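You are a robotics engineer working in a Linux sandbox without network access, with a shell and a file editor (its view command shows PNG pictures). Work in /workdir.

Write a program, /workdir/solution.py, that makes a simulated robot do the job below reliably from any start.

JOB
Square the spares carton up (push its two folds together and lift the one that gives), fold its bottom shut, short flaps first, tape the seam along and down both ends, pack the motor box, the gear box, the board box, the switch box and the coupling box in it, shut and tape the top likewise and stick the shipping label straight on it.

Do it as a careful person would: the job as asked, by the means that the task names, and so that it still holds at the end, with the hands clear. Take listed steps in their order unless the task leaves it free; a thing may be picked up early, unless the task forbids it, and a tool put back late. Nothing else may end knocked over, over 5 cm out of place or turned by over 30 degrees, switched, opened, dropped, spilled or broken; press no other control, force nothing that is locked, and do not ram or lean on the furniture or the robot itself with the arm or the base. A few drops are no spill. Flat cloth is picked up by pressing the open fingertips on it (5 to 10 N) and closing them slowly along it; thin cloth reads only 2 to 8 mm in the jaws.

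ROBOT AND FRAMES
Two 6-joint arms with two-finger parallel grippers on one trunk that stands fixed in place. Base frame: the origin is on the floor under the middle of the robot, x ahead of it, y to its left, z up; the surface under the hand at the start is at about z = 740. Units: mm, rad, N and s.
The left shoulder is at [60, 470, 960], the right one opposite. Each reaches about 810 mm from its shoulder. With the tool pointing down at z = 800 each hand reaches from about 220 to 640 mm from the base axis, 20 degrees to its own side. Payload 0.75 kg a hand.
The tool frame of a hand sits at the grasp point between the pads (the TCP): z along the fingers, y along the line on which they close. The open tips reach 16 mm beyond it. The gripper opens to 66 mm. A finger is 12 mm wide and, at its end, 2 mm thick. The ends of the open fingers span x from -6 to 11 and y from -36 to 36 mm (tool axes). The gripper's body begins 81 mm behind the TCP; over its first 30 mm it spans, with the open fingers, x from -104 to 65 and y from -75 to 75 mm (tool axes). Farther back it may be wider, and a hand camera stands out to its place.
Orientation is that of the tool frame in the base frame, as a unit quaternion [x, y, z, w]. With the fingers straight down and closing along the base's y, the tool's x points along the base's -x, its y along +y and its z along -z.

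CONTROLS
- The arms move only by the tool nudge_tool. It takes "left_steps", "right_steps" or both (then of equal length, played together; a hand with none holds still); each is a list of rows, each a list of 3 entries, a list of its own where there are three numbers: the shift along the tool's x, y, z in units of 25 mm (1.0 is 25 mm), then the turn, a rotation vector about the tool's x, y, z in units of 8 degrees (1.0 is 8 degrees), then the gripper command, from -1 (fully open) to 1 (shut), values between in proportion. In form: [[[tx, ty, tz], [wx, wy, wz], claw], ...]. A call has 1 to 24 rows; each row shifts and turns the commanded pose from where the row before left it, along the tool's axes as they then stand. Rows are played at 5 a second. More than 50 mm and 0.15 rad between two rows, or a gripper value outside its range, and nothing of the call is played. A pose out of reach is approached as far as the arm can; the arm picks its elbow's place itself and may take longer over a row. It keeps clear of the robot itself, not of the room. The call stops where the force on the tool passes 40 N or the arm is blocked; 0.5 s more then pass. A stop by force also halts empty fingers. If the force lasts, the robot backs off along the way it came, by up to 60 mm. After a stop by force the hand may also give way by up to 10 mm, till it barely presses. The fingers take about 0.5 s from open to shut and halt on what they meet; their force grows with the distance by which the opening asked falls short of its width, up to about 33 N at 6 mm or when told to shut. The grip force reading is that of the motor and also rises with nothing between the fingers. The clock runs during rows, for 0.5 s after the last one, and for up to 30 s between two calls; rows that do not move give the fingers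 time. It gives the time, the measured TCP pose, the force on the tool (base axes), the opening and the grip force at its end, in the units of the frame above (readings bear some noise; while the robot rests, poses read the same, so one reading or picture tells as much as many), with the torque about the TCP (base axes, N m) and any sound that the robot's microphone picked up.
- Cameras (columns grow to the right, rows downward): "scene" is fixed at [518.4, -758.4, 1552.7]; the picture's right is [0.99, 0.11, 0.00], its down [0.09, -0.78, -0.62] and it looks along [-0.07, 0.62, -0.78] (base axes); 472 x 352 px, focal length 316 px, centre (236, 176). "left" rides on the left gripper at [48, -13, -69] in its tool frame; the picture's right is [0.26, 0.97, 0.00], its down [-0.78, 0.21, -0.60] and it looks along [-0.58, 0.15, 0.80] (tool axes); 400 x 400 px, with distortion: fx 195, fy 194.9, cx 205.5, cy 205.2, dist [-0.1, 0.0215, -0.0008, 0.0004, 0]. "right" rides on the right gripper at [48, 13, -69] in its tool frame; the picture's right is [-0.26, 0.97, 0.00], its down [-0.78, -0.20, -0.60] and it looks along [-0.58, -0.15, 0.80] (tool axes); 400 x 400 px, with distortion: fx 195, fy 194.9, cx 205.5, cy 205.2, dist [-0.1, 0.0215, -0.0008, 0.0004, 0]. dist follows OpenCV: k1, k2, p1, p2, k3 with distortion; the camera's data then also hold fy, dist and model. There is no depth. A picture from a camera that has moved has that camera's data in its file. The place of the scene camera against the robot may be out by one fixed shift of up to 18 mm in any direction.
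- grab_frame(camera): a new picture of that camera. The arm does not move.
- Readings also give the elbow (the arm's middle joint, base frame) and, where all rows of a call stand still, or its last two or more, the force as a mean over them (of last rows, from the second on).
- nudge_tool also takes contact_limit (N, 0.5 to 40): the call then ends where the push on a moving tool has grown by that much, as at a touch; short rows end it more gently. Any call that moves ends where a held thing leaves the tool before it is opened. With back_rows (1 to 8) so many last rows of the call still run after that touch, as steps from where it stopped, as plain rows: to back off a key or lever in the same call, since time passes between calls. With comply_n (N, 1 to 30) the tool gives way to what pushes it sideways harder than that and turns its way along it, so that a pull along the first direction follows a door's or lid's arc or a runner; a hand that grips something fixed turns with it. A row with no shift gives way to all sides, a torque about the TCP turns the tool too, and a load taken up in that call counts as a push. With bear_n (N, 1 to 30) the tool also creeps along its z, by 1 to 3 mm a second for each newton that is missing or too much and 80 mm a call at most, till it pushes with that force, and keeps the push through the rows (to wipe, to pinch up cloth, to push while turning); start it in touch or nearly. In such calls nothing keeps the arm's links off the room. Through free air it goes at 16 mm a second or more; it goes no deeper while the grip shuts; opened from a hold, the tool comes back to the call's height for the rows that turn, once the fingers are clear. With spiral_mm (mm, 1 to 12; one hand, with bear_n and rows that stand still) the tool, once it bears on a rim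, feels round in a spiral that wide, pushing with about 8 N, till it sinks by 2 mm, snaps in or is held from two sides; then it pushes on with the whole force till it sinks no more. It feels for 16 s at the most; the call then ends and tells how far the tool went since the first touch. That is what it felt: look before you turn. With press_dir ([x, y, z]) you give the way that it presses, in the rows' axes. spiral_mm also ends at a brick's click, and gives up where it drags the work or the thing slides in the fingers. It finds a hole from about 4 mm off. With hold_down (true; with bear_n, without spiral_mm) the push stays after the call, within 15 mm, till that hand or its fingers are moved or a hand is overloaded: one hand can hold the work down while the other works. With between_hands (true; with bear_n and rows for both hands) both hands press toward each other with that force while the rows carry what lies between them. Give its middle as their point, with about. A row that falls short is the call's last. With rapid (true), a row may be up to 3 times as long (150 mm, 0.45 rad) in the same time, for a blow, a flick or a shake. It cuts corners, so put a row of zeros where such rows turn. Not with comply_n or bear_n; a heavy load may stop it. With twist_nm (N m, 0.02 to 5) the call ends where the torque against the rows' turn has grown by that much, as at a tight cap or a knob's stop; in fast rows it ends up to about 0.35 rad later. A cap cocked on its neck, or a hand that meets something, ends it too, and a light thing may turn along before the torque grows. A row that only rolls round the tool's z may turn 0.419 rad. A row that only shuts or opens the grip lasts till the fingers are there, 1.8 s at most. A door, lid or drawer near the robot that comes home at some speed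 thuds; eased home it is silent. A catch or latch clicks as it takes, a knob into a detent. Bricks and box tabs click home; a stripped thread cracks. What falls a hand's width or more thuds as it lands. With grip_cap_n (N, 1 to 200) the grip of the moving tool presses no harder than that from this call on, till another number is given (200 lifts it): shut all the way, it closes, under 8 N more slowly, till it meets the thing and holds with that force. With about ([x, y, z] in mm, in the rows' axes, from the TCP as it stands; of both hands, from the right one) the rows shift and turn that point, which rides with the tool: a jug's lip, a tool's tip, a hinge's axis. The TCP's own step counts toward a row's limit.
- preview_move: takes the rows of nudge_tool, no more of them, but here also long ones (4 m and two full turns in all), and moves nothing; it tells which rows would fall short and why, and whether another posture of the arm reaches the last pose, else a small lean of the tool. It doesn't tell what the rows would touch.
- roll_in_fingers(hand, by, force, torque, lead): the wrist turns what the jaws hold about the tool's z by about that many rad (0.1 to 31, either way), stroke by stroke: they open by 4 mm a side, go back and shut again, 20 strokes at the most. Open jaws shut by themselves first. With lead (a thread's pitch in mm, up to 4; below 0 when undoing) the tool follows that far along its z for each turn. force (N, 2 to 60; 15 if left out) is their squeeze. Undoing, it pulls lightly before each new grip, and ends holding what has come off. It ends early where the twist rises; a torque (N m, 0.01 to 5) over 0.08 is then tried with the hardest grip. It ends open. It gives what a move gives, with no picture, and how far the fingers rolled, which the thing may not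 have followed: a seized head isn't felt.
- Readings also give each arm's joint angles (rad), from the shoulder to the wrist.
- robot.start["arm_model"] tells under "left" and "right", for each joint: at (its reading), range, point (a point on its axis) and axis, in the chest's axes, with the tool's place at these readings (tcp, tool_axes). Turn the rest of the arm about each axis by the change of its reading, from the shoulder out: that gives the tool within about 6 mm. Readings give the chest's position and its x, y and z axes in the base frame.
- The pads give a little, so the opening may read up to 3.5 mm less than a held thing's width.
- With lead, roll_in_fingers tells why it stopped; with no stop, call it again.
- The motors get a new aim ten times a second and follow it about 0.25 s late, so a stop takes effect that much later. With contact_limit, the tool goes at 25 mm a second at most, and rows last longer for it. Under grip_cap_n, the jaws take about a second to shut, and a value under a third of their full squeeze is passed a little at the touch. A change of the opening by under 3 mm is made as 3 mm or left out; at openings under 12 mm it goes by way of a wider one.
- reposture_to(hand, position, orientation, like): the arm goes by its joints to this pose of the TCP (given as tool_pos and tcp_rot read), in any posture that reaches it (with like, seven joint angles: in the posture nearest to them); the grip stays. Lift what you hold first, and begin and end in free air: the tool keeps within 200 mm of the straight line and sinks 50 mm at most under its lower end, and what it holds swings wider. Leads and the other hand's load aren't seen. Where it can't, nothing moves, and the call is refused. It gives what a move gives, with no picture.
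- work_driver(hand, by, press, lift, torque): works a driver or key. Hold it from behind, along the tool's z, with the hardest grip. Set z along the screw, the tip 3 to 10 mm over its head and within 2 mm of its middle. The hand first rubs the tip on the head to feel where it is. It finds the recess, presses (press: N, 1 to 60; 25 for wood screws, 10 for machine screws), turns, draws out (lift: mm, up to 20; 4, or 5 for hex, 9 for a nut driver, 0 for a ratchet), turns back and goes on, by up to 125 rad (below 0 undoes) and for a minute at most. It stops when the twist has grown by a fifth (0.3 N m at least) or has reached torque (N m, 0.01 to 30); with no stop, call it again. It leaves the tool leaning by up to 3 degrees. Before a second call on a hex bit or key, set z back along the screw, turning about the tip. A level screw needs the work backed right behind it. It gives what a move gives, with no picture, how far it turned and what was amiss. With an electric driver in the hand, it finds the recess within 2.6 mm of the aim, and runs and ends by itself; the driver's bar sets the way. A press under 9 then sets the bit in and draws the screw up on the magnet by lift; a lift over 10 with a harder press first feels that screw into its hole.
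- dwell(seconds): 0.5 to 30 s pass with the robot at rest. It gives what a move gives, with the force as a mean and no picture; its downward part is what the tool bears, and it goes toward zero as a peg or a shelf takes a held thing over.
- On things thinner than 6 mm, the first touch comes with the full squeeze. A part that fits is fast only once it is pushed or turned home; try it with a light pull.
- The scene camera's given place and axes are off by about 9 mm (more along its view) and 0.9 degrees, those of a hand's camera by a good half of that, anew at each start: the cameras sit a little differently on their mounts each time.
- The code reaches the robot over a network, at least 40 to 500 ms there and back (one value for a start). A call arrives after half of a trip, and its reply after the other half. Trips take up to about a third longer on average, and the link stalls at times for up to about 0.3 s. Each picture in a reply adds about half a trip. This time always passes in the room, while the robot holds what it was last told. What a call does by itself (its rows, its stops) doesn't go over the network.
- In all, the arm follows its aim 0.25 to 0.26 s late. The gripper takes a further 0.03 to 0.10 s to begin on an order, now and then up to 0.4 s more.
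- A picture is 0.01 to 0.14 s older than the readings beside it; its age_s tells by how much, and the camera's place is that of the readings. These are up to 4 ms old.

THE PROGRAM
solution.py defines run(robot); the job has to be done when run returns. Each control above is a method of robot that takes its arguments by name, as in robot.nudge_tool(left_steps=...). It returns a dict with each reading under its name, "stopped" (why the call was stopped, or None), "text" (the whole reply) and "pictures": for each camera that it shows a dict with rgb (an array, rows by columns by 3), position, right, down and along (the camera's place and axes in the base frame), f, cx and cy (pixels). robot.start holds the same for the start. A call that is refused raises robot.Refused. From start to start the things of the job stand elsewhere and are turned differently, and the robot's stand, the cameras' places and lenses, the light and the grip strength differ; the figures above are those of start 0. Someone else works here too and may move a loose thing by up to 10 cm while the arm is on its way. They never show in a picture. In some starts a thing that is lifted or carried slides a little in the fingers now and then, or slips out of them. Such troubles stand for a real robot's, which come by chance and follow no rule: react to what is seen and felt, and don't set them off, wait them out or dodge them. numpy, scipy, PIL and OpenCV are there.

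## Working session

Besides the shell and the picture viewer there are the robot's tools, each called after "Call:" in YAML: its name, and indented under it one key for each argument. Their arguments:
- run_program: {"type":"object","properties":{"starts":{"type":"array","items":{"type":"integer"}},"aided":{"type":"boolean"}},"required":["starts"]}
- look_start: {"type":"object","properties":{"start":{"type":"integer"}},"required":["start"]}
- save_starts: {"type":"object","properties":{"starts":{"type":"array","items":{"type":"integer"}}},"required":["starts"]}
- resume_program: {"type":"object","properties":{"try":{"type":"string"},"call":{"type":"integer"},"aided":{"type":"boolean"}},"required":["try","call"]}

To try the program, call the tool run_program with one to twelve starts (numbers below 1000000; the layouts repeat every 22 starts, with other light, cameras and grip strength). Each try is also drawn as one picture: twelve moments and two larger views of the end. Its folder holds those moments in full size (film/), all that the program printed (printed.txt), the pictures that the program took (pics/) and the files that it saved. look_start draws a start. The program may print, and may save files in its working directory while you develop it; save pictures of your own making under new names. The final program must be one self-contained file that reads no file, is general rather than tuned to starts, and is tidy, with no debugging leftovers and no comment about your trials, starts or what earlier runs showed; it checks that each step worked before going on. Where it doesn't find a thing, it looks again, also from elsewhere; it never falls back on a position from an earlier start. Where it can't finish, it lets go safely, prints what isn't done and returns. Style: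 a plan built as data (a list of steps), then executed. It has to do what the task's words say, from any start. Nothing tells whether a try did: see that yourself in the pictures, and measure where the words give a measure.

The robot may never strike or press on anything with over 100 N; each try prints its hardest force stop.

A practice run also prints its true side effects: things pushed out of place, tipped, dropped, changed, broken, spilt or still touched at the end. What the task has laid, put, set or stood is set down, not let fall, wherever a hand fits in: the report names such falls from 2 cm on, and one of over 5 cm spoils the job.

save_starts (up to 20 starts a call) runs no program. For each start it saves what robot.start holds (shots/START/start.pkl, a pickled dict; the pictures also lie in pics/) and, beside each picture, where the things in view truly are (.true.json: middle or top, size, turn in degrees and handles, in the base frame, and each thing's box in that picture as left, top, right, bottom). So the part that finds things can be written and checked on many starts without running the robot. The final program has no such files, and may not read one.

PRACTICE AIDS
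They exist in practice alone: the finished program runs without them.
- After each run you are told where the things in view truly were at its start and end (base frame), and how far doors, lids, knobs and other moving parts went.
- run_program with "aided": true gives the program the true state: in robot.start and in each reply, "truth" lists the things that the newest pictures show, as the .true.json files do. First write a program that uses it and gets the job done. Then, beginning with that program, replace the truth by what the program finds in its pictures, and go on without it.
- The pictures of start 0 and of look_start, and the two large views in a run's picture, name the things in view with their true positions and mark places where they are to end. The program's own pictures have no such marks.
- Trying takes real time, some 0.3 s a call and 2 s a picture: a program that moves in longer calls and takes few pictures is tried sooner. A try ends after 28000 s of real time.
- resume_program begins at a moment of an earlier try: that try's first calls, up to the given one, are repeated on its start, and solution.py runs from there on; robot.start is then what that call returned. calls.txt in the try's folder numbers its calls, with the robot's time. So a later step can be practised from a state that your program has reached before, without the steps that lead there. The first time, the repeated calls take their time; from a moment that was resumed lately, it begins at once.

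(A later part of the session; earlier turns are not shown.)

Call:
resume_program:
  try: "048_start1"
  call: 199
  aided: true

```text
start 1: the program ran to its end; ended at 732 s after 46 calls; force stops 1, the hardest at 40 N; side effects: sc carton is still touched; sc carton left bottom is still touched; picture: runs/062_start1/film.png
truly, at the start (base frame, mm): motor box middle [375.0, 85.0, 763.0], turned -87.0 degrees; spares carton inside top [445.0, -125.0, 828.0], turned -90.0 degrees; gear box middle [424.0, 287.0, 756.0], turned 179.0 degrees; board box middle [484.0, 161.0, 751.0], turned 162.0 degrees; switch box middle [553.0, 245.0, 753.0], turned -156.0 degrees; coupling box middle [508.0, 78.0, 755.0], turned 30.0 degrees; shipping label middle [645.0, 175.0, 815.0], turned -90.0 degrees; spares carton left bottom flap middle [400.0, -90.0, 749.0], turned to 0.0 degrees (shut 90.0, open 0.0); spares carton front bottom flap middle [396.0, -125.0, 742.0], turned to 0.0 degrees (shut 90.0, open 0.0); spares carton left wall middle [490.0, -90.0, 749.0], turned to 2.0 degrees (shut 90.0, open 0.0); spares carton back bottom flap middle [396.0, -295.0, 752.0], turned to 0.0 degrees (shut 90.0, open 0.0); spares carton right bottom flap middle [400.0, -330.0, 745.0], turned to -0.0 degrees (shut 90.0, open 0.0); spares carton back wall middle [490.0, -295.0, 752.0], turned to 178.0 degrees (shut 90.0, open 0.0); spares carton left top flap middle [580.0, -90.0, 749.0], turned to 0.0 degrees (shut 90.0, open 0.0); spares carton front top flap middle [584.0, -125.0, 742.0], turned to 0.0 degrees (shut 90.0, open 0.0); spares carton right wall middle [490.0, -330.0, 745.0], turned to 2.0 degrees (shut 90.0, open 0.0)
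truly, at the end (base frame, mm): spares carton middle [426.0, -226.0, 876.0], turned -35.0 degrees; motor box middle [375.0, 85.0, 763.0], turned -87.0 degrees; spares carton inside top [476.0, -154.0, 921.0], turned -35.0 degrees; gear box middle [424.0, 287.0, 756.0], turned 179.0 degrees; board box middle [488.0, 168.0, 751.0], turned 165.0 degrees; switch box middle [553.0, 245.0, 753.0], turned -156.0 degrees; coupling box middle [511.0, 82.0, 755.0], turned 20.0 degrees; shipping label middle [645.0, 175.0, 815.0], turned -90.0 degrees; spares carton front bottom flap middle [425.0, -228.0, 970.0], turned to -3.3 degrees (shut 90.0, open 0.0); spares carton left bottom flap middle [407.0, -108.0, 900.0], turned to 123.2 degrees (shut 90.0, open 0.0); spares carton left wall middle [378.0, -86.0, 876.0], turned to 87.8 degrees (shut 90.0, open 0.0); spares carton front top flap middle [427.0, -224.0, 783.0], turned to 1.9 degrees (shut 90.0, open 0.0); spares carton right bottom flap middle [544.0, -200.0, 925.0], turned to 87.9 degrees (shut 90.0, open 0.0); spares carton left top flap middle [379.0, -86.0, 786.0], turned to -0.1 degrees (shut 90.0, open 0.0); spares carton back bottom flap middle [531.0, -87.0, 970.0], turned to -0.1 degrees (shut 90.0, open 0.0); spares carton back wall middle [531.0, -87.0, 877.0], turned to 92.2 degrees (shut 90.0, open 0.0)
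truly, parts that move: spares carton left bottom flap turns from 90 (shut) to 0 (open) degrees: 0 at the start, -1.2 to 152.7 on the way, 123.2 at the end; spares carton front bottom flap turns from 90 (shut) to 0 (open) degrees: 0 at the start, -33.5 to 59.7 on the way, -3.3 at the end; spares carton left wall turns from 90 (shut) to 0 (open) degrees: 2 at the start, 2 to 135 on the way, 87.8 at the end; spares carton back bottom flap turns from 90 (shut) to 0 (open) degrees: 0 at the start, -4.8 to 0.2 on the way, -0.1 at the end; spares carton right bottom flap turns from 90 (shut) to 0 (open) degrees: -0 at the start, -0.3 to 151.2 on the way, 87.9 at the end; spares carton back wall turns from 90 (shut) to 0 (open) degrees: 178 at the start, 45 to 178 on the way, 92.2 at the end; spares carton left top flap turns from 90 (shut) to 0 (open) degrees: 0 at the start, -0.1 to 0 on the way, -0.1 at the end; spares carton front top flap turns from 90 (shut) to 0 (open) degrees: 0 at the start, -4 to 12 on the way, 1.9 at the end
```

```bash
cd /workdir; dev/p 062 220
```

```text
/workdir/runs/062_start1
  box [ 483. -179.  740.] 136.3
  carton 0 t=246.2  [438.0, -219.0, 876.0] yaw -33.0 tilt 90; front T 2; left B 88; left wall 88; right B 88; right wall 88
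  carton down  [434.0, -224.0, 876.0] yaw -33.0 tilt 90; back wall 92; front T 6; left B 123; left wall 88; right B 88
  carton 30 t=282.6  [435.0, -222.0, 876.0] yaw -34.0 tilt 90; front B -2; front T 3; left B 92; left wall 88; right B 88; right wall 88
  carton down  [433.0, -224.0, 876.0] yaw -34.0 tilt 90; back wall 92; front B -2; front T 4; left B 123; left wall 88; right B 88
  carton 60 t=349.5  [433.0, -224.0, 876.0] yaw -34.0 tilt 90; front B -3; front T 3; left B 86; left wall 88; right B 88; right wall 88
  carton down  [432.0, -225.0, 876.0] yaw -34.0 tilt 90; back wall 92; front B -3; front T 3; left B 123; left wall 88; right B 88
  carton 120 t=477.8  [430.0, -225.0, 876.0] yaw -34.0 tilt 90; front B -3; front T 2; left B 92; left wall 88; right B 88; right wall 88
  carton down  [430.0, -225.0, 876.0] yaw -34.0 tilt 90; back wall 92; front B -3; front T 3; left B 123; left wall 88; right B 88
  carton 240 t=728.5  [426.0, -226.0, 876.0] yaw -35.0 tilt 90; front B -3; front T 2; left B 86; left wall 88; right B 88; right wall 88
  carton down  [426.0, -226.0, 876.0] yaw -35.0 tilt 90; back wall 92; front B -3; front T 2; left B 123; left wall 88; right B 88
```

```bash
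cd /workdir
for d in runs/04[0-9]* runs/05* runs/06* runs/011*; do echo $d $(stat -c %y $d/solution.py | cut -c12-19) $(stat -c %y $d/film.png | cut -c12-19) $(stat -c %y $d/calls.txt | cut -c12-19) $(tail -1 $d/calls.txt); done; head -3 runs/062_start1/calls.txt; diff <(head -199 runs/062_start1/calls.txt) <(head -199 runs/049_start1/calls.txt) | head
```

```text
runs/040_start1 18:17:50 00:00:00 00:00:00 45 62.2 s nudge_tool
runs/041_start1 18:19:50 00:00:00 00:00:00 46 62.6 s nudge_tool
runs/042_start1 18:21:16 00:00:00 00:00:00 76 86.2 s grab_frame
runs/043_start1 18:28:33 00:00:00 00:00:00 79 85.5 s grab_frame
runs/044_start1 18:32:55 00:00:00 00:00:00 94 102.0 s grab_frame
runs/045_start1 18:37:20 00:00:00 00:00:00 132 169.9 s grab_frame
runs/046_start1 18:43:36 00:00:00 00:00:00 140 174.9 s grab_frame
runs/047_start1 18:47:26 00:00:00 00:00:00 179 209.8 s grab_frame
runs/048_start1 18:52:13 00:00:00 00:00:00 199 245.1 s grab_frame
runs/049_start1 18:58:59 00:00:00 00:00:00 209 262.5 s grab_frame
runs/050_start1 19:03:43 00:00:00 00:00:00 211 266.7 s nudge_tool
runs/051_start1 19:05:43 00:00:00 00:00:00 211 268.3 s nudge_tool
runs/052_start1 19:07:13 00:00:00 00:00:00 217 278.0 s grab_frame
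runs/053_start1 19:09:21 00:00:00 00:00:00 234 292.2 s grab_frame
runs/054_start1 19:12:35 00:00:00 00:00:00 251 308.1 s grab_frame
runs/055_start1 19:15:31 00:00:00 00:00:00 244 296.9 s grab_frame
runs/056_start1 19:18:04 00:00:00 00:00:00 269 325.9 s grab_frame
runs/057_start1 19:21:45 00:00:00 00:00:00 276 334.8 s grab_frame
runs/058_start1 19:25:08 00:00:00 00:00:00 286 337.1 s grab_frame
runs/059_start1 19:28:49 00:00:00 00:00:00 293 345.6 s grab_frame
runs/060_start1 19:32:41 00:00:00 00:00:00 288 343.9 s grab_frame
runs/061_start1 19:36:19 00:00:00 00:00:00 301 345.5 s grab_frame
runs/062_start1 19:43:39 00:00:00 00:00:00 245 731.7 s grab_frame
runs/011_start1 16:43:27 00:00:00 00:00:00 115 123.1 s grab_frame
runs/011_start23 16:43:25 00:00:00 00:00:00 115 150.9 s grab_frame
1 3.0 s nudge_tool
2 4.7 s nudge_tool
3 6.5 s nudge_tool
40,53c40,53
< 40 57.0 s nudge_tool
< 41 57.2 s grab_frame
< 42 58.2 s nudge_tool
< 43 58.4 s grab_frame
< 44 60.4 s nudge_tool
< 45 61.9 s nudge_tool
< 46 63.7 s nudge_tool
< 47 63.8 s grab_frame
< 48 64.9 s nudge_tool
```

```bash
cd /workdir; ls; ls dev tools runs 2>/dev/null | head -150
```

```text
dev
pics
runs
shots
solution.py
start0
tools
v
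dev:
b.py
cl.py
e1.py
e10.py
e11.py
e12.py
e13.py
e14.py
e15.py
e16.py
e17.py
e18.py
e19.py
e2.py
e20.py
e21.py
e22.py
e23.py
e24.py
e25.py
e26.py
e27.py
e28.py
e29.py
e3.py
e30.py
e31.py
e32.py
e33.py
e4.py
e5.py
e6.py
e7.py
e8.py
e9.py
geo.py
gunlib.py
p
stand.py
xlib.py

runs:
003_start2
004_start0
005_start0
006_start0
007_start0
010_start1
011_start1
011_start23
012_start1
013_start1
014_start1
015_start1
016_start1
017_start1
018_start1
019_start1
020_start1
021_start1
022_start1
023_start1
024_start1
025_start1
026_start1
027_start1
028_start1
029_start1
030_start1
031_start1
032_start1
033_start1
034_start1
035_start1
036_start1
037_start1
038_start1
039_start1
040_start1
041_start1
042_start1
043_start1
044_start1
045_start1
046_start1
047_start1
048_start1
049_start1
050_start1
051_start1
052_start1
053_start1
054_start1
055_start1
056_start1
057_start1
058_start1
059_start1
060_start1
061_start1
062_start1

tools:
cam.py
jerr.py
jerr2.py
jfit.py
k.py
kfit.py
m.py
mont.py
plot.py
pnp.py
top.py
truth.py
```

```bash
cd /workdir; cat dev/xlib.py; cat dev/cl.py; cat dev/gunlib.py; cat dev/b.py
```

```text
import numpy as np, time, json, cv2
from scipy.spatial.transform import Rotation as Rot
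np.set_printoptions(precision=1,suppress=True,linewidth=200)
_LOG=[];DATA=[]
def print(*a): _LOG.append(' '.join(str(x) for x in a))
HANDS=('left','right')
def unit(v):
    v=np.array(v,float);return v/np.linalg.norm(v)
def V(*a): return np.array(a,float)
def frame(z,y):
    z=unit(z);y=np.array(y,float);y=unit(y-z*(y@z));return np.column_stack([np.cross(y,z),y,z])
def framex(z,x):
    z=unit(z);x=np.array(x,float);x=unit(x-z*(x@z));return np.column_stack([x,np.cross(z,x),z])
def rot(axis,deg): return Rot.from_rotvec(unit(axis)*np.radians(deg)).as_matrix()
def rv(M): return Rot.from_matrix(M).as_rotvec()
def Rz(a): c,s=np.cos(a),np.sin(a);return np.array([[c,-s,0],[s,c,0],[0,0,1.]])
def Ry(a): c,s=np.cos(a),np.sin(a);return np.array([[c,0,s],[0,1,0],[-s,0,c]])
def Rx(a): c,s=np.cos(a),np.sin(a);return np.array([[1,0,0],[0,c,-s],[0,s,c]])
SH={'left':V(60,470,960),'right':V(60,-470,960)}
L1,L2,L3,BEND=305.9,300.,199.7,0.1974
T0=np.array([[0,0,1.],[0,1,0],[-1,0,0]])   # tool axes in last link axes (x forward)
def fk(h,q):
    "q: 6 canonical joints (right arm signs)"
    A=Rz(q[0]);e=SH[h]+A@V(np.sin(q[1]+BEND),0,np.cos(q[1]+BEND))*L1
    F=A@Ry(q[1]+q[2]-np.pi/2);w=e+F[:,0]*L2
    G=F@Rx(q[3])@Ry(q[4])@Rx(q[5])
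    return w+G[:,0]*L3,G@T0,e,w
def ik(h,p,M,flip=False):
    w=np.array(p,float)-M[:,2]*L3-SH[h];d=np.linalg.norm(w)
    q0=np.arctan2(w[1],w[0]);r=np.hypot(w[0],w[1]);a=np.arctan2(r,w[2])
    dd=min(d,L1+L2-1e-6)
    b=np.arccos((L1**2+dd**2-L2**2)/(2*L1*dd));c=np.arccos((L2**2+dd**2-L1**2)/(2*L2*dd))
    q1=a-b-BEND;q2=a+c-q1
    F=Rz(q0)@Ry(q1+q2-np.pi/2);W=F.T@M@T0.T
    q4=np.arccos(np.clip(W[0,0],-1,1));q3=np.arctan2(W[1,0],-W[2,0])
    if flip: q4=-q4;q3=(q3+2*np.pi)%(2*np.pi)-np.pi
    X=(Rx(q3)@Ry(q4)).T@W;q5=np.arctan2(X[2,1],X[1,1])
    return V(q0,q1,q2,q3,q4,q5),d
LO=V(-3.054,-1.815,0.035,-3.054,-1.833,-3.054);HI=V(3.054,1.222,3.107,3.054,2.199,3.054)
def canon(h,j):
    q=V(j[0],j[1],j[3],j[4],j[5],j[6])
    return q*V(-1,1,1,-1,1,-1) if h=='left' else q
def uncanon(h,q):
    q=q*V(-1,1,1,-1,1,-1) if h=='left' else q
    return [q[0],q[1],0.,q[2],q[3],q[4],q[5]]
class Stop(Exception): pass
OFF={'left':np.radians([.75,1.2,-1.1,-.3,2.5,1.1]),'right':np.radians([-.9,-.3,-.1,1.1,2.2,-.6])}
def near(h,p,M,q0):
    best=None
    for f in(False,True):
        q,d=ik(h,p,M,f)
        for j in(3,5): q[j]=q0[j]+(q[j]-q0[j]+np.pi)%(2*np.pi)-np.pi
        c=np.abs(q-q0).sum()
        if best is None or c<best[0]: best=(c,q,d)
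    return best[1:]
def margin(h,q,P):
    m=9.
    for (p0,M0),(p1,M1) in zip([P[0]]+P[:-1],P):
        r=rv(M0.T@M1);n=int(max(1,np.ceil(np.linalg.norm(V(*p1)-p0)/36),np.ceil(np.linalg.norm(r)/.12)))
        for i in range(1,n+1):
            q1,d=near(h,p0+(V(*p1)-p0)*i/n,M0@Rot.from_rotvec(r*i/n).as_matrix(),q)
            m=min(m,(q1-LO).min(),(HI-q1).min(),(600-d)/50,abs(q1[4])-.1,(.42-np.abs(q1-q).max())*3);q=q1
    return m
def sagband(h,q):
    g=grav(h,q);return V(0,.0023*g[1],.002*g[2],0,0,0),V(.0047,.004+.0014*abs(g[1]),.011,.004,.0025,.006)
class X:
    def __init__(s,robot,state=None):
        s.r=robot;s.last=robot.start;s.n=0;s.seen={};s.ff=1.;s.mem={}
        s.qw={h:s.q(h)+OFF[h] for h in HANDS};s.dir={h:np.zeros(6) for h in HANDS};s.bias={h:np.zeros(6) for h in HANDS}
        s.nom={h:(s.rpose(h)[0]+V(0,0,7),np.diag([-1.,1,-1])) for h in HANDS};s.g={h:-1. for h in HANDS}
        if state:
            s.nom={h:(V(*state['nom'][h][0]),Rot.from_quat(state['nom'][h][1]).as_matrix()) for h in HANDS};s.g=state['g'];s.n=state['n'];s.seen=state.get('seen',{});s.mem=state.get('mem',{})
            for k in('qw','dir','bias'): setattr(s,k,{h:V(*state[k][h]) for h in HANDS})
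        s.note(robot.start)
    @property
    def cmd(s): return {h:fk(h,s.qw[h])[:2] for h in HANDS}
    def note(s,x):
        for t in x.get('truth',[]) or []: s.seen[t['name']]=t
    def mark(s,name=''):
        print('STATE',name,json.dumps(dict(n=s.n,g=s.g,mem=s.mem,nom={h:[s.nom[h][0].tolist(),Rot.from_matrix(s.nom[h][1]).as_quat().tolist()] for h in HANDS},seen=s.seen,**{k:{h:getattr(s,k)[h].tolist() for h in HANDS} for k in('qw','dir','bias')})))
    def rpose(s,h):
        return np.array(s.last[h+'_tool_pos'],float),Rot.from_quat(s.last[h+'_tcp_rot']).as_matrix()
    def pose(s,h): return fk(h,s.q(h)+OFF[h])[:2]
    def q(s,h): return canon(h,s.last[h+'_joint angles'])
    def rep(s,hs):
        for h in hs:
            p,M=s.cmd[h];q,Q=s.pose(h)
            print(f'#{s.n} {h[0]} at',q,'e',q-p,'r',np.degrees(rv(Q@M.T)),'F',V(*s.last[h+'_contact_force']),'g',s.last[h+'_finger_gap'],s.last['stopped'] or '')
        for l in s.last['text'].split('\n'):
            if l and not any(l.startswith(k) for k in('time','left_','right_','chest','left joints','right joints')): print('   >>',l[:300])
    def aim(s,h,p,M):
        q,d=near(h,p,M,s.qw[h])
        if d>600 or np.any(q<LO) or np.any(q>HI): print('UNREACHABLE',h,p,d,np.round(q,2).tolist());raise Stop
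        if np.abs(q-s.qw[h]).max()>.45: print('SINGULAR',h,p,np.round(q,2).tolist(),np.round(s.qw[h],2).tolist());raise Stop
        s.dir[h]=np.clip(s.dir[h]+(q-s.qw[h])/.004,-1,1);s.qw[h]=q;sag,band=sagband(h,q)
        qc=q-OFF[h]-sag-s.bias[h]+s.ff*band*s.dir[h];qc[2]=max(qc[2],BEND+.2)
        return fk(h,qc)[:2]
    def resync(s,h):
        s.nom[h]=s.rpose(h);s.qw[h]=s.q(h)+OFF[h];s.dir[h]*=0
    def learn(s,h):
        "take the rest error as load"
        s.bias[h]=s.bias[h]+(s.q(h)+OFF[h]-s.qw[h])*V(0,1,1,1,1,1)
    def path(s,left=None,right=None,v=36,w=0.12,quiet=False,**kw):
        "lists of (p,M[,g]) waypoints; same length if both"
        W={h:x for h,x in(('left',left),('right',right)) if x};rows={h:[] for h in W};poses={h:[] for h in W}
        cur={h:s.cmd[h] for h in W};nom={h:s.nom[h] for h in W};keep=({h:s.qw[h] for h in W},{h:s.dir[h] for h in W})
        try:
          for k in range(len(next(iter(W.values())))):
            n=1;seg={}
            for h in W:
                p0,M0=cur[h];x=W[h][k];p=p0 if x[0] is None else V(*x[0]);M=M0 if x[1] is None else x[1]
                if len(x)>2: s.g[h]=float(x[2])
                r=rv(M0.T@M);seg[h]=(p0,M0,p,r,s.g[h]);cur[h]=(p,M)
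                n=int(max(n,np.ceil(np.linalg.norm(p-p0)/v-1e-6),np.ceil(np.linalg.norm(r)/w-1e-6)))
            for h in W:
                p0,M0,p,r,g=seg[h]
                for i in range(1,n+1):
                    a,A=s.aim(h,p0+(p-p0)*i/n,M0@Rot.from_rotvec(r*i/n).as_matrix());b,B=nom[h]
                    d=B.T@(a-b);t=rv(B.T@A);d*=min(1,49.5/(np.linalg.norm(d)+1e-9));t*=min(1,.149/(np.linalg.norm(t)+1e-9))
                    nom[h]=(b+B@d,B@Rot.from_rotvec(t).as_matrix())
                    rows[h].append([(d/25).tolist(),(t/np.radians(8)).tolist(),g]);poses[h].append(nom[h])
        except Stop:
            s.qw.update(keep[0]);s.dir.update(keep[1]);raise
        N=len(next(iter(rows.values())))
        for i in range(0,N,24):
            s.last=s.r.nudge_tool(**{h+'_steps':rows[h][i:i+24] for h in W},**kw);s.n+=1;s.note(s.last)
            for h in W: s.nom[h]=poses[h][min(i+23,N-1)]
            if s.last['stopped'] or (not quiet and i+24>=N): s.rep(W)
            if 'out of reach' in s.last['text']:
                s.rep(W);raise Stop
            if s.last['stopped']:
                for h in W: s.resync(h)
                return s.last['stopped']
        DATA.append(dict(n=s.n,kw=kw,want={h:s.qw[h].tolist() for h in W},dir={h:s.dir[h].tolist() for h in W},read={k:v for k,v in s.last.items() if k.startswith(('left','right','stopped','time'))}))
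    def jpath(s,h,Q,step=.08,**kw):
        rows=[];nom=s.nom[h];poses=[]
        for q1 in Q:
            q0=s.qw[h];q1=V(*q1);n=int(np.ceil(max(np.abs(q1-q0).max(),np.abs(q1-q0)[3:].sum()*.7,np.linalg.norm(fk(h,q1)[0]-fk(h,q0)[0])/380)/step))
            for i in range(1,n+1):
                q=q0+(q1-q0)*i/n;s.dir[h]=np.clip(s.dir[h]+(q-s.qw[h])/.004,-1,1);s.qw[h]=q;sag,band=sagband(h,q)
                qc=q-OFF[h]-sag-s.bias[h]+s.ff*band*s.dir[h]
                if abs(qc[4])<.03: continue
                a,A=fk(h,qc)[:2];b,B=nom;d=B.T@(a-b);t=rv(B.T@A);d*=min(1,49.5/(np.linalg.norm(d)+1e-9));t*=min(1,.149/(np.linalg.norm(t)+1e-9))
                nom=(b+B@d,B@Rot.from_rotvec(t).as_matrix());rows.append([(d/25).tolist(),(t/np.radians(8)).tolist(),s.g[h]]);poses.append(nom)
        for i in range(0,len(rows),24):
            s.last=s.r.nudge_tool(**{h+'_steps':rows[i:i+24]},**kw);s.n+=1;s.note(s.last);s.nom[h]=poses[min(i+23,len(rows)-1)]
            s.rep([h]);print('   q',np.round(s.q(h)+OFF[h],2).tolist())
            if s.last['stopped'] or 'out of reach' in s.last['text']: raise Stop
    def go(s,h,p=None,M=None,g=None,**kw):
        return s.path(**{h:[(p,M) if g is None else (p,M,g)]},**kw)
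    def rel(s,h,d,**kw): return s.go(h,s.cmd[h][0]+V(*d),**kw)
    def grip(s,h,g,**kw): return s.path(**{h:[(None,None,g)]*3},**kw)
    def repost(s,h,p,M,flip=False):
        q,d=ik(h,p,M,flip);s.qw[h]=q;s.dir[h]*=0;a,A=s.aim(h,p,M)
        s.last=s.r.reposture_to(hand=h,position=list(map(float,a)),orientation=Rot.from_matrix(A).as_quat().tolist(),like=list(map(float,uncanon(h,q))));s.n+=1
        s.nom[h]=(a,A);s.rep([h])
    def enter(s,h,poses,g=None,**kw):
        "go to poses[0] in a posture from which all the poses can be followed"
        P=[x[:2] for x in poses];m=margin(h,s.qw[h],[s.cmd[h]]+P)
        if m>.1: return s.go(h,*P[0],g,**kw)
        ms=[margin(h,ik(h,*P[0],f)[0],P) for f in(0,1)];print('  posture margins',round(m,2),np.round(ms,2).tolist())
        if max(ms)<0: raise Stop
        s.repost(h,*P[0],bool(np.argmax(ms)))
        if g is not None and g!=s.g[h]: s.grip(h,g,quiet=True)
    def pic(s,c,name=None):
        x=s.r.grab_frame(camera=c);s.n+=1;s.note(x);s.fresh={t['name']:t for t in x.get('truth',[]) or []}
        p=x['pictures'][c]
        for l in x['text'].split('\n'):
            if 'heard' in l: print('   >> (pic)',l)
        if name:
            cv2.imwrite(f'{name}.png',p['rgb'][...,::-1])
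            d={k:(v.tolist() if hasattr(v,'tolist') else v) for k,v in p.items() if k!='rgb'}
            d['est']={h:[a.tolist() for a in s.pose(h)] for h in HANDS};d['truth']=x.get('truth');d['read']={k:v for k,v in s.last.items() if k.startswith(('left','right'))}
            json.dump(d,open(f'{name}.json','w'))
        return p
    def carton(s,tag=''):
        print('  carton',tag,'; '.join((f"{t['name'][14:].replace('bottom flap','B').replace('top flap','T')} {t['now']:.0f}" if 'now' in t else f"{t['name'][14:]} {t.get('centre',t.get('top'))} yaw {t['yaw']} tilt {t.get('tilt')}") for n,t in sorted(s.fresh.items()) if n.startswith('spares') and 'inside' not in n and abs(t.get('now',9))>1.5))
CAM={'left':V(48,-13,-69),'right':V(48,13,-69)}
def look(h,eye,target,up):
    "tool pose with the camera at eye and target seen 15 deg off tool z toward -x; tool x near 'up'"
    M=framex(unit(V(*target)-V(*eye)),up)@Ry(np.radians(8))
    return V(*eye)-M@CAM[h],M

def view(h,target,dist,dirn,q0=None):
    "best tool pose that sees target from about direction dirn (unit vector from target to eye)"
    best=None;dirn=unit(dirn);eye=V(*target)+dirn*dist
    for tilt in(15,25,35):
        for roll in range(0,360,15):
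            a=framex(-dirn,[0.01,0.02,-1] if abs(dirn[2])<.9 else [-1,0,0])@Rz(np.radians(roll))
            M=a@Ry(np.radians(tilt));p=eye-M@CAM[h];q,d=ik(h,p,M)
            c=max(0,d-585)*.3+abs(q[3])+.5*abs(q[5])+10*np.sum(np.maximum(0,q-HI+.2)+np.maximum(0,LO+.2-q))+abs(tilt-20)*.02
            low=min((p+M@V(a_,b_,c_))[2] for a_,b_,c_ in[(0,36,16),(0,-36,16),(65,75,-81),(65,-75,-81),(-104,30,-100),(-104,-30,-100)])
            c+=max(0,760-low)
            if best is None or c<best[0]: best=(c,p,M)
    return best[1],best[2]
def run(robot):
    x=X(robot,STATE)
    try: main(x)
    except Stop: print('stopped')
    except robot.Refused as e: print('REFUSED',e)
    except Exception:
        import traceback;print(traceback.format_exc())
    x.mark('end');json.dump(DATA,open('data.json','w'));open('log.txt','w').write('\n'.join(_LOG)+'\n')
def jac(h,q):
    p,M,e,w=fk(h,q);A=Rz(q[0]);F=A@Ry(q[1]+q[2]-np.pi/2);G=F@Rx(q[3])
    ax=[V(0,0,1),A[:,1],A[:,1],F[:,0],G[:,1],M[:,2]];pt=[SH[h],SH[h],e,w,w,w]
    return np.array([np.r_[np.cross(a,p-o)/1000,a] for a,o in zip(ax,pt)]).T
def grav(h,q):
    p,M,e,w=fk(h,q);A=Rz(q[0]);F=A@Ry(q[1]+q[2]-np.pi/2);G=F@Rx(q[3])
    ax=[V(0,0,1),A[:,1],A[:,1],F[:,0],G[:,1],M[:,2]];pt=[SH[h],SH[h],e,w,w,w]
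    t=np.zeros(6)
    for c,mass,n in(((SH[h]+e)/2+.2*(e-SH[h]),.8,2),((e+w)/2,.75,3),(w+M[:,2]*75,.85,6)):
        for j in range(n): t[j]+=np.cross(c-pt[j],V(0,0,-9.81*mass))@ax[j]/1000
    return t

Z=V(0,0,1)
def tip(p,M,x=0,y=0): return V(*p)-M@V(x,y,16)
def toward(az,el):
    a,e=np.radians([az,el]);return V(np.cos(a)*np.cos(e),np.sin(a)*np.cos(e),-np.sin(e))
class Box:
    def __init__(s,x,top=188):
        T=x.seen;a,b=(V(*T['spares carton '+n+' bottom flap']['pivot']) for n in('left','right'))
        s.c=(a+b)/2;s.c[2]=740;s.d=unit((a-b)*V(1,1,0));s.l=np.cross(s.d,Z);s.top=top;s.P=np.degrees(np.arctan2(s.d[1],s.d[0]))
        print('  box',s.c,round(s.P,1))
    def at(s,a,b,z): return s.c+s.d*a+s.l*b+Z*z
    def hand(s,a,b,z,zd,zl,xdir,g,fin=0):
        ax=-unit(Z+s.d*np.tan(np.radians(zd))+s.l*np.tan(np.radians(zl)));M=framex(ax,xdir)
        y=fin*np.sign(M[:,1]@s.d)*(16.5*(1-g)+2)
        return tip(s.at(a,b,z),M,0,y),M,g
    def side(s,a,b,z,az,el,g,sg=1,fin=0):
        M=framex(toward(s.P+az+180,el),Z*sg);y=fin*np.sign(M[:,1]@s.l)*(16.5*(1-g)+2)
        return tip(s.at(a,b,z),M,0,y),M,g
    def arc(s,a,r): a=np.radians(a);return 120-r*np.sin(a)+5*np.cos(a),s.top-4+r*np.cos(a)+5*np.sin(a)
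    def larc(s,a,r): a=np.radians(a);return 85-r*np.sin(a)+5*np.cos(a),s.top+r*np.cos(a)+5*np.sin(a)
    def pinch(s,n,a,b,lean,sx,g,r=70,dz=0):
        "pinch flap n at fold angle a; b along crease (l for short, d for long flaps); lean toward +b; tool x toward sx*b"
        o,e,z,t={'N':(s.d,122,s.top-4,s.l),'F':(-s.d,122,s.top-4,s.l),'L':(s.l,87,s.top,s.d),'R':(-s.l,87,s.top,s.d)}[n]
        a,k=np.radians([a,lean]);up=Z*np.cos(a)-o*np.sin(a)
        return s.c+o*e+Z*(z+dz)+t*b+up*r,framex(-(up*np.cos(k)+t*np.sin(k)),t*sx),g
def lbox(x):
    B=Box(x);t=x.seen['spares carton back bottom flap'];B.d=-unit(V(*t['axis'])*V(1,1,0));B.d*=np.sign(B.d[1]);B.l=np.cross(B.d,Z)
    B.c=V(*t['pivot'])-B.l*85;B.c[2]=740;print('  box',B.c,B.d*100);return B
def mkbox(c,P,top=188):
    s=Box.__new__(Box);s.c=V(*c,740);s.P=P;P=np.radians(P);s.d=V(np.cos(P),np.sin(P),0);s.l=np.cross(s.d,Z);s.top=top;return s
def _upper(s,n,a,t,b,lean,sx,gap,r=56,dz=0):
    "tool turned by t like a pinch; the outer fingertip lies on the flap (angle a) at radius r"
    M=s.pinch(n,t,b,lean,sx,1)[1];p,Ma,_=s.pinch(n,a,b,0,sx,1,r,dz);o={'N':s.d,'F':-s.d,'L':s.l,'R':-s.l}[n]
    out=lambda a:o*np.cos(np.radians(a))+Z*np.sin(np.radians(a))
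    return p+out(a)*2-M@V(0,np.sign(M[:,1]@out(t))*gap/2,16),M,1-gap/33
def _straddle(s,n,b,z,gap,ll,xs,ui=None):
    o={'N':s.d,'F':-s.d}[n];M=framex(-unit(Z+s.l*np.tan(np.radians(ll))),s.l*xs)
    return tip(s.c+o*(126-gap/2 if ui is None else ui+gap/2)+s.l*b+Z*(s.top-4+z),M),M,1-gap/33
Box.upper=_upper;Box.straddle=_straddle
def _edge(s,a,b,z,az,el,xs=-1):
    M=framex(toward(s.P+az+180,el),np.cross(toward(s.P+az,0),Z)*xs);return tip(s.at(a,b,z),M),M,1
Box.edge=_edge
TILT=np.radians(36)
MG=frame([np.sin(TILT),0,-np.cos(TILT)],[0,1,0]);PG=V(-48,-17,-3)   # tool in gun frame
ROLLER=V(141.5,-50.5,0)
def gunG(P,psi):
    a,s=np.radians([P,psi]);d=V(np.cos(a),np.sin(a),0);gx=-(d*np.cos(s)+Z*np.sin(s));gy=-d*np.sin(s)+Z*np.cos(s)
    return np.column_stack([gx,gy,np.cross(gx,gy)])
def gun(p,P,psi):
    "tool pose for roller centre at p, pull azimuth P, handle elevation psi"
    G=gunG(P,psi);return V(*p)+G@(PG-ROLLER),G@MG
def gtruth(x,B):
    t=x.fresh.get('red tape gun')
    if not t: print('  no gun in view');return
    c,hd=V(*t['centre']),V(*t['handles'][0]);v=hd-c
    psi=np.degrees(np.arctan2(v[2],v@B.d))+10.4;G=gunG(B.P,psi);r=c+G@ROLLER-V(0,0,0);r=r-B.l*(v@B.l)*1.5-B.c
    print('  gun roller u %.0f b %.0f z %.0f psi %.1f yaw %s tilt %s'%(r@B.d,r@B.l,r[2],psi,t['yaw'],t['tilt']))
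    for k,t in x.fresh.items():
        if not any(w in k for w in('spares','box','label','leaflet','gun')): print('  ',t)
#!/usr/bin/env python3
# b.py exp.py [try mark] : build solution.py from xlib + experiment
import sys,re
st='None'
if len(sys.argv)>2:
    import glob
    d=glob.glob(f'/workdir/runs/{sys.argv[2]}*')[0]
    for l in open(d+'/log.txt'):
        if l.startswith('STATE '+sys.argv[3]+' '):
            js=l.split(' ',2)[2].strip();st='json.loads(%r)'%js
            import json;print(d,'call',json.loads(js)['n'])
open('/workdir/solution.py','w').write(open('/workdir/dev/xlib.py').read()+'\nSTATE='+st+'\n'+open(sys.argv[1]).read())
```

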